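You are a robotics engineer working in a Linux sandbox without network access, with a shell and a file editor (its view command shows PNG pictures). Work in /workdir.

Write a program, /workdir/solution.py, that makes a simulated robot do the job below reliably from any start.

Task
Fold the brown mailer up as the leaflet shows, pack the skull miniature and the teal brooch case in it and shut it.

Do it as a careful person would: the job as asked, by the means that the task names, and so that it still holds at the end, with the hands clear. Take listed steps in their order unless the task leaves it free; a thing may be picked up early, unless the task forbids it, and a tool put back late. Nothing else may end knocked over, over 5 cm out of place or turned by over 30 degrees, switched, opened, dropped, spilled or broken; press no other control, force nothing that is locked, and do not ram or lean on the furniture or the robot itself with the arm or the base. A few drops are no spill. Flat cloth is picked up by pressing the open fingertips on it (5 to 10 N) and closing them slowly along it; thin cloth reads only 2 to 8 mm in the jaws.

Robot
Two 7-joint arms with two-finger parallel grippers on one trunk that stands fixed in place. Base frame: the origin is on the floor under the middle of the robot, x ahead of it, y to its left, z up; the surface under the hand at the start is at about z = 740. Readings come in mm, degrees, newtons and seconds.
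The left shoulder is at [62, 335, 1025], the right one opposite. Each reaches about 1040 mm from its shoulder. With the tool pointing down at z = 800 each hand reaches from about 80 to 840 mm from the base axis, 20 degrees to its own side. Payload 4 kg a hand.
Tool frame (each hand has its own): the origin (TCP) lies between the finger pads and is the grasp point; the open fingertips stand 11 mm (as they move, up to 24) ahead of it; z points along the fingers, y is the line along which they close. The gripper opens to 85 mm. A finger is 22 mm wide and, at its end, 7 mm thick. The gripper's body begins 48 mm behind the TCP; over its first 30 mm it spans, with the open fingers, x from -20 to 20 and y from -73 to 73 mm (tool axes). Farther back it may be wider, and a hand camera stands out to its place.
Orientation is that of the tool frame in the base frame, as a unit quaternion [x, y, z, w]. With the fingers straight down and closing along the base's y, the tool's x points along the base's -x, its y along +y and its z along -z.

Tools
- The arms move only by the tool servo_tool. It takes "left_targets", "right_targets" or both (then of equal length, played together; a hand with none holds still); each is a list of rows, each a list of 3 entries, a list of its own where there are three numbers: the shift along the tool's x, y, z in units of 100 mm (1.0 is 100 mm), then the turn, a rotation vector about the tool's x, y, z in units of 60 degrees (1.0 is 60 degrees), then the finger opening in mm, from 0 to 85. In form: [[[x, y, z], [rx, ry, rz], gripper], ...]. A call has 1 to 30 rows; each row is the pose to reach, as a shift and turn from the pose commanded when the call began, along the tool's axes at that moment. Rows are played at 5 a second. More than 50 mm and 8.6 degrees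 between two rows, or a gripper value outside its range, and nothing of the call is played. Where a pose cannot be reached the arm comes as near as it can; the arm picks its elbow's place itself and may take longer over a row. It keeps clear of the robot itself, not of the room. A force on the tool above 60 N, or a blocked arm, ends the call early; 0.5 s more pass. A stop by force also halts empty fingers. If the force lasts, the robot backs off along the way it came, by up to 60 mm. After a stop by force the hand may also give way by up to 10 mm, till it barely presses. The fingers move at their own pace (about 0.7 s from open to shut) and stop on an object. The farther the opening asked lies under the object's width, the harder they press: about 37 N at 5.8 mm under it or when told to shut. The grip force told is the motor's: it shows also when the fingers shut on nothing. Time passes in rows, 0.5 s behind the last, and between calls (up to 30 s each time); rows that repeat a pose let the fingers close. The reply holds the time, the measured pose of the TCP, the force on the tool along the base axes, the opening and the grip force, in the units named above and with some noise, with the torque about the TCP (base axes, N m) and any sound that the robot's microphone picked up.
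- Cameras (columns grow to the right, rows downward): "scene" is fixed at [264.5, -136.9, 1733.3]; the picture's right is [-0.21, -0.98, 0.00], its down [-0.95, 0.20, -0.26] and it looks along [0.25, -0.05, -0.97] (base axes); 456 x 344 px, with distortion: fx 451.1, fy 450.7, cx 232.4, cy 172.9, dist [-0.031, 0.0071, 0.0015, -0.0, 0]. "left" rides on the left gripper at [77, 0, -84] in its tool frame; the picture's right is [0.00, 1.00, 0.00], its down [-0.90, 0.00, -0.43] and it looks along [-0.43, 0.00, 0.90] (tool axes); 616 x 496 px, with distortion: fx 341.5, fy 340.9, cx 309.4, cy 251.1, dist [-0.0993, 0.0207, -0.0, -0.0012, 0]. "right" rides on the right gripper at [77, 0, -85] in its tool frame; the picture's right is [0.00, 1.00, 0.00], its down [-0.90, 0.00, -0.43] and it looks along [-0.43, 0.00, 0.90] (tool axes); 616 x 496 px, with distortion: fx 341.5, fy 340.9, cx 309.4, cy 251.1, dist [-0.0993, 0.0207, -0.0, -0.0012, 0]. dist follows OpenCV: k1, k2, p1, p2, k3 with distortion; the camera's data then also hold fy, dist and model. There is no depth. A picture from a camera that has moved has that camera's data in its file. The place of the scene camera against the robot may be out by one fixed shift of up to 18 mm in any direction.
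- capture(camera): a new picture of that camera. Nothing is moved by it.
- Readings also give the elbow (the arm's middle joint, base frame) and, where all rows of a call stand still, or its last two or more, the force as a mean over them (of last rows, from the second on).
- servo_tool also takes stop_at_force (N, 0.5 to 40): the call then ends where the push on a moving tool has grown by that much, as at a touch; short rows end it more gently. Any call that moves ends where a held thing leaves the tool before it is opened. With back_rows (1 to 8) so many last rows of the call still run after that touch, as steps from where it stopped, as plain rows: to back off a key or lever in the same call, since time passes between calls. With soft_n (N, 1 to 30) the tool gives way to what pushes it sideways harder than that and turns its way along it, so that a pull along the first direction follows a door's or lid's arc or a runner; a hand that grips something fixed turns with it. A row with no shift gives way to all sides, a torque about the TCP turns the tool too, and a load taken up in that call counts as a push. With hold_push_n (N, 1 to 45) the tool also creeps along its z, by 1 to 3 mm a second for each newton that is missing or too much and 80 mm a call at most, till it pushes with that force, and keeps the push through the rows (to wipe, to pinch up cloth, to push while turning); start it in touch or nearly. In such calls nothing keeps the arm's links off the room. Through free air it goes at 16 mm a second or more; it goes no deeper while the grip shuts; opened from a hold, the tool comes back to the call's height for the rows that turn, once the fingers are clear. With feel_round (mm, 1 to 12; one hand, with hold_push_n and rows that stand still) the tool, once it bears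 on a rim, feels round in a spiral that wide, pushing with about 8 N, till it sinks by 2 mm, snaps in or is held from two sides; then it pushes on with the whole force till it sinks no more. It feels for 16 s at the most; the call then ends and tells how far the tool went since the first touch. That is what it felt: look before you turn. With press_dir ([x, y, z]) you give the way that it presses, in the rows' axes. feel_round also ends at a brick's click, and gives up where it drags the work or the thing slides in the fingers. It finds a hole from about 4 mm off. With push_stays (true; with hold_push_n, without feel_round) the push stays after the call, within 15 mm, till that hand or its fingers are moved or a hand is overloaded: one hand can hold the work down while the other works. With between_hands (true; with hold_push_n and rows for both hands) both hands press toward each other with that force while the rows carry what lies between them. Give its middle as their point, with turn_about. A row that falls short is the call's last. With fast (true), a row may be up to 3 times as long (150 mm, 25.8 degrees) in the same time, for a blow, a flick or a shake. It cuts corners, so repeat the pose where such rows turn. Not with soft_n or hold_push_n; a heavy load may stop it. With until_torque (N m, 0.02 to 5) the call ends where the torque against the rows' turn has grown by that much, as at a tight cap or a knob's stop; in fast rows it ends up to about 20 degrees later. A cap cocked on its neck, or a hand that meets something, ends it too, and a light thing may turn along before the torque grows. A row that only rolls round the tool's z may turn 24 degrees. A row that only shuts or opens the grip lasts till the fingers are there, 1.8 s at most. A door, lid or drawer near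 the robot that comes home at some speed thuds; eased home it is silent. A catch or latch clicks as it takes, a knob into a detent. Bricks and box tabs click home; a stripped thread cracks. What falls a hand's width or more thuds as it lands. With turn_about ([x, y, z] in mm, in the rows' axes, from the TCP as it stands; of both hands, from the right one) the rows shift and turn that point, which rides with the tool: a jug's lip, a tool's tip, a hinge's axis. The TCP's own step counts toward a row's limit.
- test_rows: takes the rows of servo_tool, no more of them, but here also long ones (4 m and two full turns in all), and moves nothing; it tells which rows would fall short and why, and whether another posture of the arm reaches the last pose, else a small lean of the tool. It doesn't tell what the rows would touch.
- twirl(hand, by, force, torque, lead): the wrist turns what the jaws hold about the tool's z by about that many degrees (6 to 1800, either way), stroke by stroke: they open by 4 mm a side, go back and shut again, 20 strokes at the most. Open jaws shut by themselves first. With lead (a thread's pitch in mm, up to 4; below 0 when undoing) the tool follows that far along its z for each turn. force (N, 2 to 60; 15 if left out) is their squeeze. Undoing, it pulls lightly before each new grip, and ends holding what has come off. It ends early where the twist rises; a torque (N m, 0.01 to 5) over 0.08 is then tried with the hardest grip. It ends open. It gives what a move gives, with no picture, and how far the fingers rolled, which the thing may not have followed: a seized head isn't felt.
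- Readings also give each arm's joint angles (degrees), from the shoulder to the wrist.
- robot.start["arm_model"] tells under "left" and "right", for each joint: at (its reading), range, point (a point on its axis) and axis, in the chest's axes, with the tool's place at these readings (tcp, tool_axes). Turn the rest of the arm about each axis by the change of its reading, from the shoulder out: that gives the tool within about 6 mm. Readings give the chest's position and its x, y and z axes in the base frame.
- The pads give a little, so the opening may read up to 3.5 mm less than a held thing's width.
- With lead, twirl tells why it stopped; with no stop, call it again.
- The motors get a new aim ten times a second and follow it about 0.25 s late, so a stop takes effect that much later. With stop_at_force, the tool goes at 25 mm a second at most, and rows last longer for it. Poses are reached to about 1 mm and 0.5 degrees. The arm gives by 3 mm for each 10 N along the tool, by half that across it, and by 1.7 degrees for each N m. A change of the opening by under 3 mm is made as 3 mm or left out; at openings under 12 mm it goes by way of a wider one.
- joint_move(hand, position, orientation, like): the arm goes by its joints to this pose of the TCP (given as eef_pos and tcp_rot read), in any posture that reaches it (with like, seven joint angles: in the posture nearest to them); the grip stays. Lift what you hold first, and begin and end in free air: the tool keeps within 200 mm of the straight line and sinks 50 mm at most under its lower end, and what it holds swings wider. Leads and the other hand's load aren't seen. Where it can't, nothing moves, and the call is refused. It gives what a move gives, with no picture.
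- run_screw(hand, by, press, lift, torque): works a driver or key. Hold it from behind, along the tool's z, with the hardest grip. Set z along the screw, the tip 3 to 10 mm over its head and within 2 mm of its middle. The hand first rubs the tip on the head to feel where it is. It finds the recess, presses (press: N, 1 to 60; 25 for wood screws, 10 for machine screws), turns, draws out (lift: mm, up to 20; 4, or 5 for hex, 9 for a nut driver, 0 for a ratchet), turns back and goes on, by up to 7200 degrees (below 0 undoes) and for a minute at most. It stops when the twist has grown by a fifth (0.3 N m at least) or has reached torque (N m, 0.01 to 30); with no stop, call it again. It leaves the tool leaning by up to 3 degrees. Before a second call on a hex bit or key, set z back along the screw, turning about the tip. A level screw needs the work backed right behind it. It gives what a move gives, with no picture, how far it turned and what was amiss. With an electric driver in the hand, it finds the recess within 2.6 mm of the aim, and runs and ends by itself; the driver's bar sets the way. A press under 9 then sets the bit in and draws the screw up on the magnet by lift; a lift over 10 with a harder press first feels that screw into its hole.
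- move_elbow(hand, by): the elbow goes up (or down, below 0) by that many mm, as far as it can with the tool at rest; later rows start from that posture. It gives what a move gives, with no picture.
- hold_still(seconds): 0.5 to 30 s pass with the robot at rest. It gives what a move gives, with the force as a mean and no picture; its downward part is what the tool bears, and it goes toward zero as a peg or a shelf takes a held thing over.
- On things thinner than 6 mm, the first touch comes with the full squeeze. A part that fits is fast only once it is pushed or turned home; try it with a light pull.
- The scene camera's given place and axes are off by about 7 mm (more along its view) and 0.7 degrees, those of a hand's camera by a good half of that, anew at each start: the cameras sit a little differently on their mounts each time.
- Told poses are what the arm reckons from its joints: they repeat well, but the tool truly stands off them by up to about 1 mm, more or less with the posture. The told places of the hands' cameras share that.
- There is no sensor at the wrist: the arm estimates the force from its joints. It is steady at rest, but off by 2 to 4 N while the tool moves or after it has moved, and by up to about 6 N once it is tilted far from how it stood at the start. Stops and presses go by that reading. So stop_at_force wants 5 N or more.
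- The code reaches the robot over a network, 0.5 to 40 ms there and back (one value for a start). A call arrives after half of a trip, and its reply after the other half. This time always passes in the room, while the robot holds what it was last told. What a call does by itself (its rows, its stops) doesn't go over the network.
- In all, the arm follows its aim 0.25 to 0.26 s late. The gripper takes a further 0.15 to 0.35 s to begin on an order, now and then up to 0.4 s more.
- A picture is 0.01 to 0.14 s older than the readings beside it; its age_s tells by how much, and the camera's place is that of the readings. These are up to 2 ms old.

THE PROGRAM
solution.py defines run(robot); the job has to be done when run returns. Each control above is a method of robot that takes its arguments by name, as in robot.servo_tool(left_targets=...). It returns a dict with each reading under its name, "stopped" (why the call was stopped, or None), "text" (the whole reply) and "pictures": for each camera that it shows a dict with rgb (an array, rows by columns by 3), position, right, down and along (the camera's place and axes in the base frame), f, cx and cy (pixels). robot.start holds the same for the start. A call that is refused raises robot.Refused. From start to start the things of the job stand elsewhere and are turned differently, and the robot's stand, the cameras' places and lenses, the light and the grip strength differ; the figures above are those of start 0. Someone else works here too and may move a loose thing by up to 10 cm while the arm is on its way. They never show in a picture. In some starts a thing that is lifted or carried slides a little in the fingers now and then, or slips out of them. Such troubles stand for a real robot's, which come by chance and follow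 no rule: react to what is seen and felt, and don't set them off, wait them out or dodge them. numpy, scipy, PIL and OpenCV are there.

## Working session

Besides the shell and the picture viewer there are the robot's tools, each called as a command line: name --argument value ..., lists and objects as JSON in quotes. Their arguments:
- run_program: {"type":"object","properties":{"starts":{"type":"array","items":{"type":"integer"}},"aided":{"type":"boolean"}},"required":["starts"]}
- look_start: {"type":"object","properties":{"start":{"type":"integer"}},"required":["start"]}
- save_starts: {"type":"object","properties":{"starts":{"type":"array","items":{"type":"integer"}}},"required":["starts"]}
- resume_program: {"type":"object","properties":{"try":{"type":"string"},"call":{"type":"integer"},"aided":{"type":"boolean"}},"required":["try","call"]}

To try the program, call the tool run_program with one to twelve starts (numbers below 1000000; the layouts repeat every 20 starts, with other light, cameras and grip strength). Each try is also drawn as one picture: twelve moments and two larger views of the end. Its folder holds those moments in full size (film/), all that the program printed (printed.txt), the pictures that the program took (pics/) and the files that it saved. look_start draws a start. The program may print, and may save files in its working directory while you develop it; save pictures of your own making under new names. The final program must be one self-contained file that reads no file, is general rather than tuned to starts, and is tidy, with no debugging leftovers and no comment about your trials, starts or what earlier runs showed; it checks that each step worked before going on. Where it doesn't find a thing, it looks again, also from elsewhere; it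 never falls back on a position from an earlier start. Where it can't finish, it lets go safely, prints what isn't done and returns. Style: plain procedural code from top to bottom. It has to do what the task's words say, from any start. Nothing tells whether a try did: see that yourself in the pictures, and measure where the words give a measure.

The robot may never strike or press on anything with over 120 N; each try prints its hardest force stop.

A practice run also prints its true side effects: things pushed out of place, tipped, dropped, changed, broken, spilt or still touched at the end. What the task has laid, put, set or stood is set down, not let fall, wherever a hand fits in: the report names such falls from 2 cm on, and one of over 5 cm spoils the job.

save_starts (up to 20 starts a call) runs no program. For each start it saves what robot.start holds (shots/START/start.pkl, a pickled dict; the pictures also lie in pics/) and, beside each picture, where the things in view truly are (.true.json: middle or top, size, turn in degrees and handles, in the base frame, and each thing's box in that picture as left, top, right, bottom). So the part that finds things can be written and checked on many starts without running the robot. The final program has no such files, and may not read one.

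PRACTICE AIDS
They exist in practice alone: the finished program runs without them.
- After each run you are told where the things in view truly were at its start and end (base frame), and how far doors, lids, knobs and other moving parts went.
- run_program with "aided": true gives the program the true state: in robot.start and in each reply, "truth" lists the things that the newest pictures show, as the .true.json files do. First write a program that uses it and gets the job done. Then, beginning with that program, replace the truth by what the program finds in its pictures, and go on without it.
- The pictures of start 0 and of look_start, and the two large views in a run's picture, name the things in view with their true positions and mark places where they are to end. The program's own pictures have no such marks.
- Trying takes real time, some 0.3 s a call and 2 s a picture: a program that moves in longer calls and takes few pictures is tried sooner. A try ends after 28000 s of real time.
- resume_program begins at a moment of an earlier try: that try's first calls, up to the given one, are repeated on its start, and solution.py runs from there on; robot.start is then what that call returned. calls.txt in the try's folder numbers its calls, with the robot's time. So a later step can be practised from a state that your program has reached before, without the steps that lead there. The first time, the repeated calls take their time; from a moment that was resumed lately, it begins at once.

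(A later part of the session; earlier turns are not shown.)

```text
truly, at the end (base frame, mm): brown mailer left wall top middle [510.0, 103.0, 799.0], turned to 93.6 degrees (shut 90.0, open 0.0); brown mailer right wall top middle [508.0, -58.0, 799.0], turned to 93.0 degrees (shut 90.0, open 0.0); brown mailer left lid wing middle [511.0, 91.0, 776.0], turned to 98.9 degrees (shut 90.0, open 0.0); brown mailer left outer wall middle [510.0, 106.0, 771.0], turned to 89.5 degrees (shut 90.0, open 0.0); brown mailer right lid wing middle [509.0, -45.0, 777.0], turned to 103.3 degrees (shut 90.0, open 0.0); brown mailer left inner wall middle [510.0, 99.0, 771.0], turned to 85.7 degrees (shut 90.0, open 0.0); brown mailer right outer wall middle [508.0, -61.0, 771.0], turned to 89.5 degrees (shut 90.0, open 0.0); brown mailer right inner wall middle [508.0, -54.0, 771.0], turned to 86.3 degrees (shut 90.0, open 0.0); brown mailer left front ear middle [481.0, 103.0, 769.0], turned to 89.4 degrees (shut 90.0, open 0.0); brown mailer lid middle [509.0, 22.0, 797.0], turned to 91.4 degrees (shut 90.0, open 0.0); brown mailer back wall middle [560.0, 22.0, 771.0], turned to 91.2 degrees (shut 90.0, open 0.0); brown mailer tuck flap middle [460.0, 23.0, 769.0], turned to 88.2 degrees (shut 90.0, open 0.0); brown mailer front wall middle [457.0, 23.0, 770.0], turned to 89.2 degrees (shut 90.0, open 0.0); press platen middle [598.0, 305.0, 761.0], turned 0.0 degrees; leaflet middle [758.0, -356.0, 873.0], turned -90.0 degrees; yellow painting block middle [500.0, 490.0, 749.0], turned -90.0 degrees
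truly, parts that move: brown mailer left back ear turns from 90 (shut) to 0 (open) degrees: 0 at the start, -78.8 to 164.2 on the way, 89.5 at the end; brown mailer left outer wall turns from 90 (shut) to 0 (open) degrees: -0 at the start, -0 to 90.3 on the way, 89.5 at the end; brown mailer left wall top turns from 90 (shut) to 0 (open) degrees: -0 at the start, -0 to 99 on the way, 93.6 at the end; brown mailer left inner wall turns from 90 (shut) to 0 (open) degrees: -0 at the start, -0 to 108.6 on the way, 85.7 at the end; brown mailer back wall turns from 90 (shut) to 0 (open) degrees: -0 at the start, -0 to 165.4 on the way, 91.2 at the end; brown mailer left lid wing turns from 90 (shut) to 0 (open) degrees: 0 at the start, 0 to 172 on the way, 98.9 at the end; brown mailer left front ear turns from 90 (shut) to 0 (open) degrees: -0 at the start, -63.8 to 171.3 on the way, 89.4 at the end; brown mailer lid turns from 90 (shut) to 0 (open) degrees: -0 at the start, -1.1 to 91.4 on the way, 91.4 at the end
The mailer is folded, packed and shut.

start 33202: the program ran to its end; ended at 643 s after 318 calls; force stops 0; side effects: none; picture: runs/076_start33202/film.png
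truly, at the start (base frame, mm): brown mailer middle [530.0, 126.0, 741.0], turned -93.0 degrees; skull miniature middle [478.0, -167.0, 748.0], turned -86.0 degrees; brown mailer inside top [534.0, 126.0, 743.0], turned -93.0 degrees; teal brooch case middle [535.0, -252.0, 748.0], turned -50.0 degrees; brown mailer right inner wall middle [520.0, -50.0, 741.0], turned to -0.0 degrees (shut 90.0, open 0.0); brown mailer front wall middle [450.0, 131.0, 741.0], turned to 0.0 degrees (shut 90.0, open 0.0); brown mailer right wall top middle [522.0, -19.0, 741.0], turned to -0.0 degrees (shut 90.0, open 0.0); brown mailer right front ear middle [445.0, 28.0, 741.0], turned to -0.0 degrees (shut 90.0, open 0.0); brown mailer left front ear middle [457.0, 233.0, 741.0], turned to -0.0 degrees (shut 90.0, open 0.0); leaflet middle [783.0, -247.0, 873.0], turned -90.0 degrees; brown mailer right outer wall middle [524.0, 14.0, 741.0], turned to -0.0 degrees (shut 90.0, open 0.0); brown mailer left outer wall middle [537.0, 238.0, 741.0], turned to -0.0 degrees (shut 90.0, open 0.0); brown mailer right back ear middle [603.0, 19.0, 741.0], turned to 0.0 degrees (shut 90.0, open 0.0); brown mailer back wall middle [611.0, 121.0, 741.0], turned to -0.0 degrees (shut 90.0, open 0.0); brown mailer left wall top middle [539.0, 271.0, 741.0], turned to -0.0 degrees (shut 90.0, open 0.0); brown mailer left back ear middle [615.0, 224.0, 741.0], turned to 0.0 degrees (shut 90.0, open 0.0)
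truly, at the end (base frame, mm): brown mailer middle [513.0, 82.0, 741.0], turned -91.0 degrees; brown mailer right wall top middle [512.0, 1.0, 799.0], turned to 93.0 degrees (shut 90.0, open 0.0); brown mailer left wall top middle [514.0, 162.0, 799.0], turned to 93.7 degrees (shut 90.0, open 0.0); brown mailer right lid wing middle [513.0, 15.0, 777.0], turned to 103.3 degrees (shut 90.0, open 0.0); brown mailer left lid wing middle [515.0, 150.0, 776.0], turned to 100.4 degrees (shut 90.0, open 0.0); brown mailer right outer wall middle [512.0, -2.0, 771.0], turned to 89.5 degrees (shut 90.0, open 0.0); brown mailer left outer wall middle [514.0, 165.0, 771.0], turned to 89.5 degrees (shut 90.0, open 0.0); brown mailer right inner wall middle [512.0, 5.0, 771.0], turned to 86.2 degrees (shut 90.0, open 0.0); brown mailer left inner wall middle [514.0, 158.0, 771.0], turned to 85.6 degrees (shut 90.0, open 0.0); brown mailer left front ear middle [485.0, 162.0, 769.0], turned to 89.4 degrees (shut 90.0, open 0.0); brown mailer lid middle [514.0, 82.0, 797.0], turned to 91.4 degrees (shut 90.0, open 0.0); brown mailer back wall middle [564.0, 81.0, 771.0], turned to 91.3 degrees (shut 90.0, open 0.0); brown mailer tuck flap middle [464.0, 82.0, 769.0], turned to 88.2 degrees (shut 90.0, open 0.0); brown mailer front wall middle [461.0, 82.0, 770.0], turned to 89.2 degrees (shut 90.0, open 0.0); press platen middle [598.0, 405.0, 761.0], turned 0.0 degrees; leaflet middle [783.0, -247.0, 873.0], turned -90.0 degrees
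truly, parts that move: brown mailer right inner wall turns from 90 (shut) to 0 (open) degrees: -0 at the start, -0 to 109.3 on the way, 86.2 at the end; brown mailer front wall turns from 90 (shut) to 0 (open) degrees: 0 at the start, 0 to 158.1 on the way, 89.2 at the end; brown mailer right wall top turns from 90 (shut) to 0 (open) degrees: -0 at the start, -0.5 to 98.9 on the way, 93 at the end; brown mailer right front ear turns from 90 (shut) to 0 (open) degrees: -0 at the start, -57.3 to 172 on the way, 89.4 at the end; brown mailer left front ear turns from 90 (shut) to 0 (open) degrees: -0 at the start, -68.7 to 172 on the way, 89.4 at the end; brown mailer right outer wall turns from 90 (shut) to 0 (open) degrees: -0 at the start, -0.1 to 90.5 on the way, 89.5 at the end; brown mailer left outer wall turns from 90 (shut) to 0 (open) degrees: -0 at the start, -0 to 90.3 on the way, 89.5 at the end; brown mailer right back ear turns from 90 (shut) to 0 (open) degrees: 0 at the start, -78.2 to 163.8 on the way, 89.4 at the end
The mailer is folded, packed and shut.

start 34308: the program ran to its end; ended at 633 s after 329 calls; force stops 0; side effects: none; picture: runs/076_start34308/film.png
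truly, at the start (base frame, mm): brown mailer middle [519.0, 53.0, 741.0], turned -72.0 degrees; skull miniature middle [582.0, -351.0, 748.0], turned -111.0 degrees; brown mailer inside top [523.0, 54.0, 743.0], turned -72.0 degrees; teal brooch case middle [615.0, -234.0, 748.0], turned -103.0 degrees; leaflet middle [779.0, -307.0, 873.0], turned -93.0 degrees; brown mailer left front ear middle [412.0, 126.0, 741.0], turned to -0.0 degrees (shut 90.0, open 0.0); brown mailer front wall middle [443.0, 28.0, 741.0], turned to 0.0 degrees (shut 90.0, open 0.0); brown mailer left outer wall middle [484.0, 160.0, 741.0], turned to -0.0 degrees (shut 90.0, open 0.0); brown mailer left wall top middle [474.0, 191.0, 741.0], turned to -0.0 degrees (shut 90.0, open 0.0); brown mailer left inner wall middle [464.0, 221.0, 741.0], turned to -0.0 degrees (shut 90.0, open 0.0); brown mailer left back ear middle [562.0, 175.0, 741.0], turned to 0.0 degrees (shut 90.0, open 0.0); brown mailer back wall middle [596.0, 78.0, 741.0], turned to -0.0 degrees (shut 90.0, open 0.0); brown mailer right front ear middle [476.0, -69.0, 741.0], turned to -0.0 degrees (shut 90.0, open 0.0); brown mailer right outer wall middle [554.0, -54.0, 741.0], turned to -0.0 degrees (shut 90.0, open 0.0); brown mailer right inner wall middle [574.0, -115.0, 741.0], turned to -0.0 degrees (shut 90.0, open 0.0); brown mailer right back ear middle [626.0, -20.0, 741.0], turned to 0.0 degrees (shut 90.0, open 0.0)
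truly, at the end (base frame, mm): brown mailer right wall top middle [506.0, -14.0, 799.0], turned to 94.2 degrees (shut 90.0, open 0.0); brown mailer left wall top middle [511.0, 146.0, 799.0], turned to 92.7 degrees (shut 90.0, open 0.0); brown mailer right lid wing middle [508.0, -1.0, 777.0], turned to 103.3 degrees (shut 90.0, open 0.0); brown mailer left lid wing middle [512.0, 134.0, 776.0], turned to 99.0 degrees (shut 90.0, open 0.0); brown mailer right outer wall middle [506.0, -18.0, 771.0], turned to 89.5 degrees (shut 90.0, open 0.0); brown mailer left outer wall middle [512.0, 149.0, 771.0], turned to 89.5 degrees (shut 90.0, open 0.0); brown mailer right inner wall middle [506.0, -11.0, 771.0], turned to 85.0 degrees (shut 90.0, open 0.0); brown mailer left inner wall middle [511.0, 142.0, 771.0], turned to 86.6 degrees (shut 90.0, open 0.0); brown mailer left front ear middle [482.0, 147.0, 769.0], turned to 89.4 degrees (shut 90.0, open 0.0); brown mailer lid middle [509.0, 66.0, 797.0], turned to 91.4 degrees (shut 90.0, open 0.0); brown mailer back wall middle [560.0, 64.0, 771.0], turned to 91.2 degrees (shut 90.0, open 0.0); brown mailer tuck flap middle [460.0, 67.0, 769.0], turned to 88.1 degrees (shut 90.0, open 0.0); brown mailer front wall middle [457.0, 67.0, 770.0], turned to 89.2 degrees (shut 90.0, open 0.0); press platen middle [598.0, 355.0, 761.0], turned 0.0 degrees; leaflet middle [779.0, -307.0, 873.0], turned -93.0 degrees; yellow painting block middle [500.0, 540.0, 749.0], turned -90.0 degrees
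truly, parts that move: brown mailer left front ear turns from 90 (shut) to 0 (open) degrees: -0 at the start, -67.6 to 171.8 on the way, 89.4 at the end; brown mailer front wall turns from 90 (shut) to 0 (open) degrees: 0 at the start, 0 to 157.8 on the way, 89.2 at the end; brown mailer left outer wall turns from 90 (shut) to 0 (open) degrees: -0 at the start, -0 to 90.4 on the way, 89.5 at the end; brown mailer left wall top turns from 90 (shut) to 0 (open) degrees: -0 at the start, -0 to 99.3 on the way, 92.7 at the end; brown mailer left inner wall turns from 90 (shut) to 0 (open) degrees: -0 at the start, -0 to 109.5 on the way, 86.6 at the end; brown mailer left back ear turns from 90 (shut) to 0 (open) degrees: 0 at the start, -78.8 to 162.5 on the way, 89.5 at the end; brown mailer back wall turns from 90 (shut) to 0 (open) degrees: -0 at the start, -0 to 164.2 on the way, 91.2 at the end; brown mailer right front ear turns from 90 (shut) to 0 (open) degrees: -0 at the start, -56 to 172 on the way, 89.4 at the end
The mailer is folded, packed and shut.

start 35411: the program ran to its end; ended at 646 s after 329 calls; force stops 0; side effects: none; picture: runs/076_start35411/film.png
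truly, at the start (base frame, mm): brown mailer middle [534.0, 82.0, 741.0], turned -112.0 degrees; skull miniature middle [486.0, -250.0, 748.0], turned -107.0 degrees; brown mailer inside top [538.0, 81.0, 743.0], turned -112.0 degrees; teal brooch case middle [557.0, -138.0, 748.0], turned 98.0 degrees; leaflet middle [781.0, -304.0, 873.0], turned -87.0 degrees; brown mailer left front ear middle [499.0, 207.0, 741.0], turned to -0.0 degrees (shut 90.0, open 0.0); brown mailer left outer wall middle [576.0, 187.0, 741.0], turned to -0.0 degrees (shut 90.0, open 0.0); brown mailer front wall middle [460.0, 112.0, 741.0], turned to 0.0 degrees (shut 90.0, open 0.0); brown mailer left wall top middle [588.0, 217.0, 741.0], turned to -0.0 degrees (shut 90.0, open 0.0); brown mailer left inner wall middle [600.0, 246.0, 741.0], turned to -0.0 degrees (shut 90.0, open 0.0); brown mailer left back ear middle [646.0, 148.0, 741.0], turned to 0.0 degrees (shut 90.0, open 0.0); brown mailer back wall middle [609.0, 52.0, 741.0], turned to -0.0 degrees (shut 90.0, open 0.0); brown mailer right front ear middle [423.0, 16.0, 741.0], turned to -0.0 degrees (shut 90.0, open 0.0); press platen middle [598.0, 355.0, 761.0], turned 0.0 degrees; brown mailer right outer wall middle [492.0, -22.0, 741.0], turned to -0.0 degrees (shut 90.0, open 0.0); brown mailer left lid wing middle [717.0, 109.0, 741.0], turned to 0.0 degrees (shut 90.0, open 0.0)
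truly, at the end (base frame, mm): brown mailer middle [510.0, 69.0, 741.0], turned -91.0 degrees; brown mailer right wall top middle [508.0, -11.0, 800.0], turned to 89.4 degrees (shut 90.0, open 0.0); brown mailer left wall top middle [512.0, 150.0, 799.0], turned to 94.6 degrees (shut 90.0, open 0.0); brown mailer right lid wing middle [509.0, 2.0, 777.0], turned to 103.3 degrees (shut 90.0, open 0.0); brown mailer right outer wall middle [508.0, -14.0, 771.0], turned to 89.5 degrees (shut 90.0, open 0.0); brown mailer left lid wing middle [513.0, 138.0, 776.0], turned to 99.1 degrees (shut 90.0, open 0.0); brown mailer left outer wall middle [512.0, 153.0, 771.0], turned to 89.5 degrees (shut 90.0, open 0.0); brown mailer right inner wall middle [508.0, -7.0, 771.0], turned to 89.9 degrees (shut 90.0, open 0.0); brown mailer left inner wall middle [512.0, 146.0, 771.0], turned to 84.7 degrees (shut 90.0, open 0.0); brown mailer lid middle [510.0, 69.0, 797.0], turned to 91.4 degrees (shut 90.0, open 0.0); brown mailer back wall middle [561.0, 68.0, 771.0], turned to 91.2 degrees (shut 90.0, open 0.0); brown mailer tuck flap middle [461.0, 71.0, 769.0], turned to 88.2 degrees (shut 90.0, open 0.0); brown mailer front wall middle [458.0, 71.0, 770.0], turned to 89.2 degrees (shut 90.0, open 0.0); press platen middle [598.0, 355.0, 761.0], turned 0.0 degrees; leaflet middle [781.0, -304.0, 873.0], turned -87.0 degrees; yellow painting block middle [500.0, 540.0, 749.0], turned -90.0 degrees
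truly, parts that move: brown mailer left front ear turns from 90 (shut) to 0 (open) degrees: -0 at the start, -66.6 to 172 on the way, 89.4 at the end; brown mailer left outer wall turns from 90 (shut) to 0 (open) degrees: -0 at the start, -0 to 90.4 on the way, 89.5 at the end; brown mailer front wall turns from 90 (shut) to 0 (open) degrees: 0 at the start, 0 to 157.5 on the way, 89.2 at the end; brown mailer left wall top turns from 90 (shut) to 0 (open) degrees: -0 at the start, -0 to 99.2 on the way, 94.6 at the end; brown mailer left inner wall turns from 90 (shut) to 0 (open) degrees: -0 at the start, -0 to 109 on the way, 84.7 at the end; brown mailer left back ear turns from 90 (shut) to 0 (open) degrees: 0 at the start, -78.8 to 161.2 on the way, 89.5 at the end; brown mailer back wall turns from 90 (shut) to 0 (open) degrees: -0 at the start, -0 to 164.7 on the way, 91.2 at the end; brown mailer right front ear turns from 90 (shut) to 0 (open) degrees: -0 at the start, -56.8 to 172 on the way, 89.4 at the end
The mailer is folded, packed and shut.

start 36513: the program ran to its end; ended at 629 s after 311 calls; force stops 0; side effects: none; picture: runs/076_start36513/film.png
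truly, at the start (base frame, mm): brown mailer middle [561.0, 29.0, 741.0], turned -60.0 degrees; skull miniature middle [514.0, -322.0, 748.0], turned -105.0 degrees; brown mailer inside top [565.0, 31.0, 743.0], turned -60.0 degrees; teal brooch case middle [615.0, -260.0, 748.0], turned 86.0 degrees; brown mailer left wall top middle [488.0, 154.0, 741.0], turned to -0.0 degrees (shut 90.0, open 0.0); brown mailer left outer wall middle [504.0, 126.0, 741.0], turned to -0.0 degrees (shut 90.0, open 0.0); brown mailer left inner wall middle [472.0, 181.0, 741.0], turned to -0.0 degrees (shut 90.0, open 0.0); brown mailer left back ear middle [578.0, 157.0, 741.0], turned to 0.0 degrees (shut 90.0, open 0.0); brown mailer left front ear middle [441.0, 77.0, 741.0], turned to -0.0 degrees (shut 90.0, open 0.0); brown mailer left lid wing middle [652.0, 190.0, 741.0], turned to 0.0 degrees (shut 90.0, open 0.0); brown mailer back wall middle [631.0, 70.0, 741.0], turned to -0.0 degrees (shut 90.0, open 0.0); brown mailer front wall middle [492.0, -12.0, 741.0], turned to 0.0 degrees (shut 90.0, open 0.0); leaflet middle [802.0, -325.0, 873.0], turned -90.0 degrees; brown mailer lid middle [699.0, 110.0, 741.0], turned to -0.0 degrees (shut 90.0, open 0.0); press platen middle [598.0, 355.0, 761.0], turned 0.0 degrees; brown mailer right front ear middle [545.0, -99.0, 741.0], turned to -0.0 degrees (shut 90.0, open 0.0)
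truly, at the end (base frame, mm): brown mailer middle [511.0, 64.0, 741.0], turned -91.0 degrees; brown mailer left wall top middle [513.0, 144.0, 799.0], turned to 90.7 degrees (shut 90.0, open 0.0); brown mailer right wall top middle [509.0, -16.0, 799.0], turned to 93.3 degrees (shut 90.0, open 0.0); brown mailer left lid wing middle [514.0, 132.0, 776.0], turned to 98.9 degrees (shut 90.0, open 0.0); brown mailer right lid wing middle [511.0, -3.0, 777.0], turned to 103.3 degrees (shut 90.0, open 0.0); brown mailer left outer wall middle [513.0, 147.0, 771.0], turned to 89.5 degrees (shut 90.0, open 0.0); brown mailer right outer wall middle [509.0, -20.0, 771.0], turned to 89.5 degrees (shut 90.0, open 0.0); brown mailer left inner wall middle [513.0, 140.0, 771.0], turned to 88.5 degrees (shut 90.0, open 0.0); brown mailer right inner wall middle [510.0, -13.0, 771.0], turned to 86.0 degrees (shut 90.0, open 0.0); brown mailer lid middle [512.0, 64.0, 797.0], turned to 91.5 degrees (shut 90.0, open 0.0); brown mailer back wall middle [562.0, 63.0, 771.0], turned to 91.2 degrees (shut 90.0, open 0.0); brown mailer tuck flap middle [463.0, 65.0, 769.0], turned to 88.1 degrees (shut 90.0, open 0.0); brown mailer front wall middle [460.0, 65.0, 770.0], turned to 89.2 degrees (shut 90.0, open 0.0); press platen middle [598.0, 355.0, 761.0], turned 0.0 degrees; leaflet middle [802.0, -325.0, 873.0], turned -90.0 degrees; yellow painting block middle [500.0, 540.0, 749.0], turned -90.0 degrees
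truly, parts that move: brown mailer left wall top turns from 90 (shut) to 0 (open) degrees: -0 at the start, -0 to 99 on the way, 90.7 at the end; brown mailer left outer wall turns from 90 (shut) to 0 (open) degrees: -0 at the start, -0 to 90.2 on the way, 89.5 at the end; brown mailer left inner wall turns from 90 (shut) to 0 (open) degrees: -0 at the start, -0 to 109.8 on the way, 88.5 at the end; brown mailer left back ear turns from 90 (shut) to 0 (open) degrees: 0 at the start, -77.4 to 163.5 on the way, 89.4 at the end; brown mailer left front ear turns from 90 (shut) to 0 (open) degrees: -0 at the start, -68 to 171.5 on the way, 89.4 at the end; brown mailer left lid wing turns from 90 (shut) to 0 (open) degrees: 0 at the start, 0 to 172 on the way, 98.9 at the end; brown mailer back wall turns from 90 (shut) to 0 (open) degrees: -0 at the start, -0 to 163.3 on the way, 91.2 at the end; brown mailer front wall turns from 90 (shut) to 0 (open) degrees: 0 at the start, 0 to 157.9 on the way, 89.2 at the end
The mailer is folded, packed and shut.

start 37615: the program ran to its end; ended at 674 s after 348 calls; force stops 0; side effects: none; picture: runs/076_start37615/film.png
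truly, at the start (base frame, mm): brown mailer middle [591.0, 65.0, 741.0], turned -80.0 degrees; skull miniature middle [518.0, -284.0, 748.0], turned -144.0 degrees; brown mailer inside top [594.0, 66.0, 743.0], turned -80.0 degrees; teal brooch case middle [501.0, -114.0, 748.0], turned -95.0 degrees; brown mailer left front ear middle [495.0, 152.0, 741.0], turned to -0.0 degrees (shut 90.0, open 0.0); brown mailer left wall top middle [565.0, 208.0, 741.0], turned to -0.0 degrees (shut 90.0, open 0.0); brown mailer left outer wall middle [571.0, 176.0, 741.0], turned to -0.0 degrees (shut 90.0, open 0.0); brown mailer left inner wall middle [559.0, 239.0, 741.0], turned to -0.0 degrees (shut 90.0, open 0.0); brown mailer front wall middle [512.0, 51.0, 741.0], turned to 0.0 degrees (shut 90.0, open 0.0); brown mailer left back ear middle [650.0, 180.0, 741.0], turned to 0.0 degrees (shut 90.0, open 0.0); press platen middle [598.0, 355.0, 761.0], turned 0.0 degrees; brown mailer back wall middle [670.0, 79.0, 741.0], turned to -0.0 degrees (shut 90.0, open 0.0); brown mailer left lid wing middle [731.0, 185.0, 741.0], turned to 0.0 degrees (shut 90.0, open 0.0); brown mailer right front ear middle [531.0, -50.0, 741.0], turned to -0.0 degrees (shut 90.0, open 0.0); brown mailer right outer wall middle [610.0, -46.0, 741.0], turned to -0.0 degrees (shut 90.0, open 0.0); brown mailer lid middle [748.0, 93.0, 741.0], turned to -0.0 degrees (shut 90.0, open 0.0)
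truly, at the end (base frame, mm): brown mailer right wall top middle [498.0, -2.0, 799.0], turned to 93.2 degrees (shut 90.0, open 0.0); brown mailer left wall top middle [505.0, 158.0, 799.0], turned to 91.9 degrees (shut 90.0, open 0.0); brown mailer right lid wing middle [500.0, 11.0, 777.0], turned to 103.3 degrees (shut 90.0, open 0.0); brown mailer left lid wing middle [506.0, 147.0, 776.0], turned to 98.8 degrees (shut 90.0, open 0.0); brown mailer right outer wall middle [498.0, -5.0, 771.0], turned to 89.5 degrees (shut 90.0, open 0.0); brown mailer left outer wall middle [506.0, 161.0, 771.0], turned to 89.5 degrees (shut 90.0, open 0.0); brown mailer right inner wall middle [498.0, 2.0, 771.0], turned to 86.1 degrees (shut 90.0, open 0.0); brown mailer left inner wall middle [505.0, 154.0, 771.0], turned to 87.4 degrees (shut 90.0, open 0.0); brown mailer lid middle [502.0, 78.0, 797.0], turned to 91.4 degrees (shut 90.0, open 0.0); brown mailer back wall middle [553.0, 76.0, 771.0], turned to 91.2 degrees (shut 90.0, open 0.0); brown mailer tuck flap middle [453.0, 80.0, 769.0], turned to 88.1 degrees (shut 90.0, open 0.0); brown mailer front wall middle [450.0, 80.0, 770.0], turned to 89.2 degrees (shut 90.0, open 0.0); press platen middle [598.0, 355.0, 761.0], turned 0.0 degrees; yellow painting block middle [500.0, 540.0, 749.0], turned -90.0 degrees; leaflet middle [802.0, -325.0, 873.0], turned -90.0 degrees
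truly, parts that move: brown mailer left front ear turns from 90 (shut) to 0 (open) degrees: -0 at the start, -62.2 to 172 on the way, 89.4 at the end; brown mailer left wall top turns from 90 (shut) to 0 (open) degrees: -0 at the start, -0 to 99.2 on the way, 91.9 at the end; brown mailer left outer wall turns from 90 (shut) to 0 (open) degrees: -0 at the start, -0 to 90.3 on the way, 89.5 at the end; brown mailer left inner wall turns from 90 (shut) to 0 (open) degrees: -0 at the start, -0 to 109.9 on the way, 87.4 at the end; brown mailer front wall turns from 90 (shut) to 0 (open) degrees: 0 at the start, 0 to 156.1 on the way, 89.2 at the end; brown mailer left back ear turns from 90 (shut) to 0 (open) degrees: 0 at the start, -78.8 to 161.1 on the way, 89.4 at the end; brown mailer back wall turns from 90 (shut) to 0 (open) degrees: -0 at the start, -0 to 165.1 on the way, 91.2 at the end; brown mailer left lid wing turns from 90 (shut) to 0 (open) degrees: 0 at the start, 0 to 172 on the way, 98.8 at the end
The fingers missed the teal brooch case.
check failed: pack the teal brooch case
Once more: pack the teal brooch case.
The mailer is folded, packed and shut.

start 38717: the program ran to its end; ended at 629 s after 319 calls; force stops 0; side effects: none; picture: runs/076_start38717/film.png
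truly, at the start (base frame, mm): brown mailer middle [524.0, 87.0, 741.0], turned -83.0 degrees; skull miniature middle [491.0, -180.0, 748.0], turned -111.0 degrees; brown mailer inside top [528.0, 87.0, 743.0], turned -83.0 degrees; teal brooch case middle [635.0, -248.0, 748.0], turned -77.0 degrees; leaflet middle [802.0, -325.0, 873.0], turned -90.0 degrees; brown mailer left front ear middle [432.0, 178.0, 741.0], turned to -0.0 degrees (shut 90.0, open 0.0); brown mailer right inner wall middle [546.0, -88.0, 741.0], turned to -0.0 degrees (shut 90.0, open 0.0); brown mailer left outer wall middle [509.0, 198.0, 741.0], turned to -0.0 degrees (shut 90.0, open 0.0); brown mailer left wall top middle [505.0, 231.0, 741.0], turned to -0.0 degrees (shut 90.0, open 0.0); brown mailer front wall middle [444.0, 77.0, 741.0], turned to 0.0 degrees (shut 90.0, open 0.0); brown mailer left inner wall middle [501.0, 262.0, 741.0], turned to -0.0 degrees (shut 90.0, open 0.0); brown mailer right wall top middle [542.0, -57.0, 741.0], turned to -0.0 degrees (shut 90.0, open 0.0); brown mailer left back ear middle [589.0, 199.0, 741.0], turned to 0.0 degrees (shut 90.0, open 0.0); brown mailer right outer wall middle [538.0, -25.0, 741.0], turned to -0.0 degrees (shut 90.0, open 0.0); brown mailer back wall middle [604.0, 97.0, 741.0], turned to -0.0 degrees (shut 90.0, open 0.0); brown mailer right front ear middle [458.0, -25.0, 741.0], turned to -0.0 degrees (shut 90.0, open 0.0)
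truly, at the end (base frame, mm): brown mailer left wall top middle [515.0, 150.0, 799.0], turned to 93.5 degrees (shut 90.0, open 0.0); brown mailer right wall top middle [509.0, -10.0, 799.0], turned to 93.4 degrees (shut 90.0, open 0.0); brown mailer left lid wing middle [515.0, 138.0, 776.0], turned to 99.9 degrees (shut 90.0, open 0.0); brown mailer left outer wall middle [515.0, 153.0, 771.0], turned to 89.5 degrees (shut 90.0, open 0.0); brown mailer right lid wing middle [511.0, 3.0, 777.0], turned to 103.3 degrees (shut 90.0, open 0.0); brown mailer right outer wall middle [509.0, -14.0, 771.0], turned to 89.5 degrees (shut 90.0, open 0.0); brown mailer left inner wall middle [515.0, 146.0, 771.0], turned to 85.7 degrees (shut 90.0, open 0.0); brown mailer right inner wall middle [509.0, -6.0, 771.0], turned to 85.9 degrees (shut 90.0, open 0.0); brown mailer lid middle [512.0, 70.0, 797.0], turned to 91.4 degrees (shut 90.0, open 0.0); brown mailer back wall middle [563.0, 68.0, 771.0], turned to 91.2 degrees (shut 90.0, open 0.0); brown mailer tuck flap middle [463.0, 72.0, 769.0], turned to 88.1 degrees (shut 90.0, open 0.0); brown mailer front wall middle [460.0, 72.0, 770.0], turned to 89.2 degrees (shut 90.0, open 0.0); press platen middle [598.0, 355.0, 761.0], turned 0.0 degrees; yellow painting block middle [500.0, 540.0, 749.0], turned -90.0 degrees; leaflet middle [802.0, -325.0, 873.0], turned -90.0 degrees
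truly, parts that move: brown mailer left front ear turns from 90 (shut) to 0 (open) degrees: -0 at the start, -68.1 to 172 on the way, 89.4 at the end; brown mailer right inner wall turns from 90 (shut) to 0 (open) degrees: -0 at the start, -0 to 108.8 on the way, 85.9 at the end; brown mailer left outer wall turns from 90 (shut) to 0 (open) degrees: -0 at the start, -0 to 90.3 on the way, 89.5 at the end; brown mailer left wall top turns from 90 (shut) to 0 (open) degrees: -0 at the start, -0 to 99.2 on the way, 93.5 at the end; brown mailer front wall turns from 90 (shut) to 0 (open) degrees: 0 at the start, 0 to 157.9 on the way, 89.2 at the end; brown mailer left inner wall turns from 90 (shut) to 0 (open) degrees: -0 at the start, -0 to 109.4 on the way, 85.7 at the end; brown mailer right wall top turns from 90 (shut) to 0 (open) degrees: -0 at the start, -0.4 to 98.9 on the way, 93.4 at the end; brown mailer left back ear turns from 90 (shut) to 0 (open) degrees: 0 at the start, -78.1 to 160.7 on the way, 89.5 at the end
The mailer is folded, packed and shut.

start 39819: the program ran to its end; ended at 631 s after 322 calls; force stops 0; side effects: none; picture: runs/076_start39819/film.png
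truly, at the start (base frame, mm): brown mailer middle [501.0, 57.0, 741.0], turned -88.0 degrees; skull miniature middle [529.0, -359.0, 748.0], turned -44.0 degrees; brown mailer inside top [505.0, 57.0, 743.0], turned -88.0 degrees; teal brooch case middle [606.0, -151.0, 748.0], turned -180.0 degrees; brown mailer left outer wall middle [498.0, 169.0, 741.0], turned to -0.0 degrees (shut 90.0, open 0.0); brown mailer left wall top middle [497.0, 202.0, 741.0], turned to -0.0 degrees (shut 90.0, open 0.0); brown mailer left back ear middle [577.0, 161.0, 741.0], turned to 0.0 degrees (shut 90.0, open 0.0); brown mailer left inner wall middle [496.0, 233.0, 741.0], turned to -0.0 degrees (shut 90.0, open 0.0); brown mailer left front ear middle [419.0, 157.0, 741.0], turned to -0.0 degrees (shut 90.0, open 0.0); brown mailer back wall middle [581.0, 59.0, 741.0], turned to -0.0 degrees (shut 90.0, open 0.0); brown mailer left lid wing middle [658.0, 154.0, 741.0], turned to 0.0 degrees (shut 90.0, open 0.0); brown mailer front wall middle [421.0, 55.0, 741.0], turned to -0.0 degrees (shut 90.0, open 0.0); brown mailer lid middle [660.0, 61.0, 741.0], turned to -0.0 degrees (shut 90.0, open 0.0); brown mailer right inner wall middle [505.0, -119.0, 741.0], turned to -0.0 degrees (shut 90.0, open 0.0); leaflet middle [771.0, -329.0, 873.0], turned -86.0 degrees; brown mailer right wall top middle [505.0, -88.0, 741.0], turned to -0.0 degrees (shut 90.0, open 0.0)
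truly, at the end (base frame, mm): brown mailer middle [512.0, 69.0, 741.0], turned -91.0 degrees; brown mailer left wall top middle [514.0, 149.0, 799.0], turned to 93.2 degrees (shut 90.0, open 0.0); brown mailer right wall top middle [510.0, -11.0, 799.0], turned to 91.6 degrees (shut 90.0, open 0.0); brown mailer left lid wing middle [515.0, 138.0, 777.0], turned to 98.8 degrees (shut 90.0, open 0.0); brown mailer right lid wing middle [511.0, 2.0, 777.0], turned to 103.3 degrees (shut 90.0, open 0.0); brown mailer left outer wall middle [514.0, 153.0, 771.0], turned to 89.5 degrees (shut 90.0, open 0.0); brown mailer right outer wall middle [510.0, -14.0, 771.0], turned to 89.5 degrees (shut 90.0, open 0.0); brown mailer left inner wall middle [514.0, 145.0, 771.0], turned to 86.1 degrees (shut 90.0, open 0.0); brown mailer right inner wall middle [510.0, -7.0, 771.0], turned to 87.7 degrees (shut 90.0, open 0.0); brown mailer left front ear middle [485.0, 150.0, 769.0], turned to 89.4 degrees (shut 90.0, open 0.0); brown mailer lid middle [512.0, 69.0, 798.0], turned to 91.1 degrees (shut 90.0, open 0.0); brown mailer back wall middle [563.0, 68.0, 771.0], turned to 91.2 degrees (shut 90.0, open 0.0); brown mailer tuck flap middle [463.0, 70.0, 770.0], turned to 88.5 degrees (shut 90.0, open 0.0); brown mailer front wall middle [460.0, 70.0, 770.0], turned to 89.2 degrees (shut 90.0, open 0.0); press platen middle [598.0, 355.0, 761.0], turned 0.0 degrees; leaflet middle [771.0, -329.0, 873.0], turned -86.0 degrees
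truly, parts that move: brown mailer left outer wall turns from 90 (shut) to 0 (open) degrees: -0 at the start, -0 to 90.3 on the way, 89.5 at the end; brown mailer left wall top turns from 90 (shut) to 0 (open) degrees: -0 at the start, -0 to 99.2 on the way, 93.2 at the end; brown mailer left back ear turns from 90 (shut) to 0 (open) degrees: 0 at the start, -78.8 to 163.6 on the way, 89.5 at the end; brown mailer left inner wall turns from 90 (shut) to 0 (open) degrees: -0 at the start, -0 to 109.4 on the way, 86.1 at the end; brown mailer left front ear turns from 90 (shut) to 0 (open) degrees: -0 at the start, -68.8 to 171.9 on the way, 89.4 at the end; brown mailer back wall turns from 90 (shut) to 0 (open) degrees: -0 at the start, -0 to 164 on the way, 91.2 at the end; brown mailer left lid wing turns from 90 (shut) to 0 (open) degrees: 0 at the start, 0 to 172 on the way, 98.8 at the end; brown mailer front wall turns from 90 (shut) to 0 (open) degrees: -0 at the start, -0 to 158.2 on the way, 89.2 at the end
The mailer is folded, packed and shut.
```

```bash
cd /workdir; ls runs | tail -30; cat runs/076_start30916/log.txt | head -120
```

```text
067_start20299
068_start14666
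069_start14666
070_start14666
071_start14666
071_start21006
071_start22101
071_start23204
071_start24305
071_start25407
071_start26509
071_start27610
071_start28712
071_start29814
071_start30916
071_start31018
072_start30916
073_start30916
074_start22101
075_start22101
076_start30916
076_start32100
076_start33202
076_start34308
076_start35411
076_start36513
076_start37615
076_start38717
076_start39819
076_start43
== find the mailer call 0 t 0.0 clock 0
    [ 546.3  -16.2 -105.9] [0.3 0.8 0.1] [2127] edge 418.0 lane -34.0
== make room for the mailer call 23 t 35.9 clock 52
      27 teal  260 1.36 1.46 [ 574.3 -386.6   21. ] [0.3 1.4 0. ]
      27 skull 260 1.28 0.67 [ 556.5 -276.6   50. ] [ 0.5  1.4 -1. ]
      30 skull 30 1.23 [ 555.8 -276.7   50. ] [-0.2  1.3 -1. ]
      32 skull 30 0.90 [ 549. -281.   51.] [9. 7. 0.]
      picked 37 False 85.1
      41 teal  260 1.36 1.46 [ 574.5 -387.    21. ] [0.5 1.  0. ]
      41 skull 260 1.41 0.71 [ 473.6 -330.6   52. ] [1.6 1.4 0. ]
      44 skull 30 1.38 [ 472.2 -330.8   52. ] [0.2 1.2 0. ]
      46 skull 30 0.98 [ 471.4 -330.3   53. ] [-0.6  1.7  1. ]
      picked 50 True 50.0
  ! 51 ['the right upper arm leant on something, up to 58 N', 'hardest press of base, trunk or arm so far: 40 N', 'stopped in row 6 (right hand): the arm was blocked (upper arm on something outside); the commanded pose is now the measured one']
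  TROUBLE 51 the arm was stopped: stopped in row 6 (right hand): the arm was blocked (upper arm on something outside); the commanded pose is now the measured one
  ! 52 ['hardest press of base, trunk or arm so far: 40 N']
  ! 53 ['hardest press of base, trunk or arm so far: 40 N']
  ! 54 ['hardest press of base, trunk or arm so far: 40 N']
      in hand 55 [-1.9 -0.  19.7] tilt 1 yaw -92.0
  ! 56 ['hardest press of base, trunk or arm so far: 40 N']
  ! 57 ['hardest press of base, trunk or arm so far: 40 N']
  ! 58 ['hardest press of base, trunk or arm so far: 40 N']
  ! 59 ['hardest press of base, trunk or arm so far: 40 N']
  ! 60 ['hardest press of base, trunk or arm so far: 40 N']
  ! 61 ['hardest press of base, trunk or arm so far: 40 N']
  ! 62 ['hardest press of base, trunk or arm so far: 40 N']
    63 [ 546.9  -16.  -105.9] [0.9 1.  0.1] [246, 246] 
  ! 64 ['hardest press of base, trunk or arm so far: 40 N']
  ! 66 ['hardest press of base, trunk or arm so far: 40 N']
      67 teal  260 1.36 1.31 [ 574.2 -385.5   21. ] [0.2 2.5 0. ]
      67 skull 260 1.28 1.45 [ 490.6 -457.5   88. ] [1.6 1.5 0. ]
== fold the back wall call 67 t 86.0 clock 125
  ! 68 ['hardest press of base, trunk or arm so far: 40 N']
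  ! 69 ['hardest press of base, trunk or arm so far: 40 N']
  ! 70 ['hardest press of base, trunk or arm so far: 40 N']
  ! 71 ['hardest press of base, trunk or arm so far: 40 N']
  ! 72 ['hardest press of base, trunk or arm so far: 40 N']
  ! 73 ['hardest press of base, trunk or arm so far: 40 N']
  ! 74 ['hardest press of base, trunk or arm so far: 40 N']
  ! 75 ['hardest press of base, trunk or arm so far: 40 N']
  ! 76 ['hardest press of base, trunk or arm so far: 40 N']
  ! 77 ['hardest press of base, trunk or arm so far: 40 N']
  ! 78 ['hardest press of base, trunk or arm so far: 40 N']
    79 [525.3 -29.9 -90. ] [ 0.3  2.1 -0. ] [170, 169] 
  ! 80 ['hardest press of base, trunk or arm so far: 40 N']
  ! 81 ['hardest press of base, trunk or arm so far: 40 N']
  ! 82 ['hardest press of base, trunk or arm so far: 40 N']
  ! 83 ['hardest press of base, trunk or arm so far: 40 N']
  ! 84 ['hardest press of base, trunk or arm so far: 40 N']
  ! 85 ['hardest press of base, trunk or arm so far: 40 N']
  ! 86 ['hardest press of base, trunk or arm so far: 40 N']
  ! 87 ['hardest press of base, trunk or arm so far: 40 N']
  ! 88 ['hardest press of base, trunk or arm so far: 40 N']
  ! 89 ['hardest press of base, trunk or arm so far: 40 N']
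    90 [463.7 -32.2 -90.1] [-0.3  1.8 -0.1] [117, 117] 
  ! 91 ['hardest press of base, trunk or arm so far: 40 N']
  ! 92 ['hardest press of base, trunk or arm so far: 40 N']
  ! 93 ['hardest press of base, trunk or arm so far: 40 N']
  ! 94 ['hardest press of base, trunk or arm so far: 40 N']
  ! 95 ['hardest press of base, trunk or arm so far: 40 N']
  ! 96 ['hardest press of base, trunk or arm so far: 40 N']
  ! 97 ['hardest press of base, trunk or arm so far: 40 N']
  ! 98 ['hardest press of base, trunk or arm so far: 40 N']
  ! 99 ['hardest press of base, trunk or arm so far: 40 N']
  ! 100 ['hardest press of base, trunk or arm so far: 40 N']
  ! 101 ['hardest press of base, trunk or arm so far: 40 N']
  ! 102 ['hardest press of base, trunk or arm so far: 40 N']
  ! 103 ['hardest press of base, trunk or arm so far: 40 N']
  ! 104 ['hardest press of base, trunk or arm so far: 40 N']
  ! 105 ['hardest press of base, trunk or arm so far: 40 N']
  ! 106 ['hardest press of base, trunk or arm so far: 40 N']
  ! 107 ['hardest press of base, trunk or arm so far: 40 N']
  ! 108 ['hardest press of base, trunk or arm so far: 40 N']
  ! 109 ['hardest press of base, trunk or arm so far: 40 N']
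  ! 110 ['hardest press of base, trunk or arm so far: 40 N']
  ! 111 ['hardest press of base, trunk or arm so far: 40 N']
  ! 112 ['hardest press of base, trunk or arm so far: 40 N']
  ! 113 ['hardest press of base, trunk or arm so far: 40 N']
  ! 114 ['hardest press of base, trunk or arm so far: 40 N']
    115 [463.7 -33.5 -89.7] [0.7 1.5 0.3] [42, 42] BW=40/40
  ! 116 ['hardest press of base, trunk or arm so far: 40 N']
  ! 117 ['hardest press of base, trunk or arm so far: 40 N']
  ! 118 ['hardest press of base, trunk or arm so far: 40 N']
  ! 119 ['hardest press of base, trunk or arm so far: 40 N']
  ! 120 ['hardest press of base, trunk or arm so far: 40 N']
  ! 121 ['hardest press of base, trunk or arm so far: 40 N']
  ! 122 ['hardest press of base, trunk or arm so far: 40 N']
    123 [456.8 -33.  -86.2] [2.8 2.  0.8] [47, 49] BW=102/92
== fold the front wall call 123 t 208.6 clock 395
  ! 124 ['hardest press of base, trunk or arm so far: 40 N']
  ! 125 ['hardest press of base, trunk or arm so far: 40 N']
  ! 126 ['hardest press of base, trunk or arm so far: 40 N']
  ! 127 ['hardest press of base, trunk or arm so far: 40 N']
  ! 128 ['hardest press of base, trunk or arm so far: 40 N']
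  ! 129 ['hardest press of base, trunk or arm so far: 40 N']
  ! 130 ['hardest press of base, trunk or arm so far: 40 N']
  ! 131 ['hardest press of base, trunk or arm so far: 40 N']
  ! 132 ['hardest press of base, trunk or arm so far: 40 N']
  ! 133 ['hardest press of base, trunk or arm so far: 40 N']
  ! 134 ['hardest press of base, trunk or arm so far: 40 N']
  ! 135 ['hardest press of base, trunk or arm so far: 40 N']
  ! 136 ['hardest press of base, trunk or arm so far: 40 N']
  ! 137 ['hardest press of base, trunk or arm so far: 40 N']
  ! 138 ['hardest press of base, trunk or arm so far: 40 N']
  ! 139 ['hardest press of base, trunk or arm so far: 40 N']
  ! 140 ['hardest press of base, trunk or arm so far: 40 N']
  ! 141 ['hardest press of base, trunk or arm so far: 40 N']
  ! 142 ['hardest press of base, trunk or arm so far: 40 N']
  ! 143 ['hardest press of base, trunk or arm so far: 40 N']
  ! 144 ['hardest press of base, trunk or arm so far: 40 N']
  ! 146 ['hardest press of base, trunk or arm so far: 40 N']
    147 [456.6 -34.4 -86.2] [ 0.6  0.6 -0.2] [133, 133] FW=86/89 BW=90/90
== draw the mailer from the edge call 147 t 262.8 clock 519
  ! 148 ['hardest press of base, trunk or arm so far: 40 N']
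  ! 149 ['hardest press of base, trunk or arm so far: 40 N']
  ! 150 ['hardest press of base, trunk or arm so far: 40 N']
  ! 151 ['hardest press of base, trunk or arm so far: 40 N']
  ! 152 ['hardest press of base, trunk or arm so far: 40 N']
  ! 153 ['hardest press of base, trunk or arm so far: 40 N']
  ! 154 ['hardest press of base, trunk or arm so far: 40 N']
```

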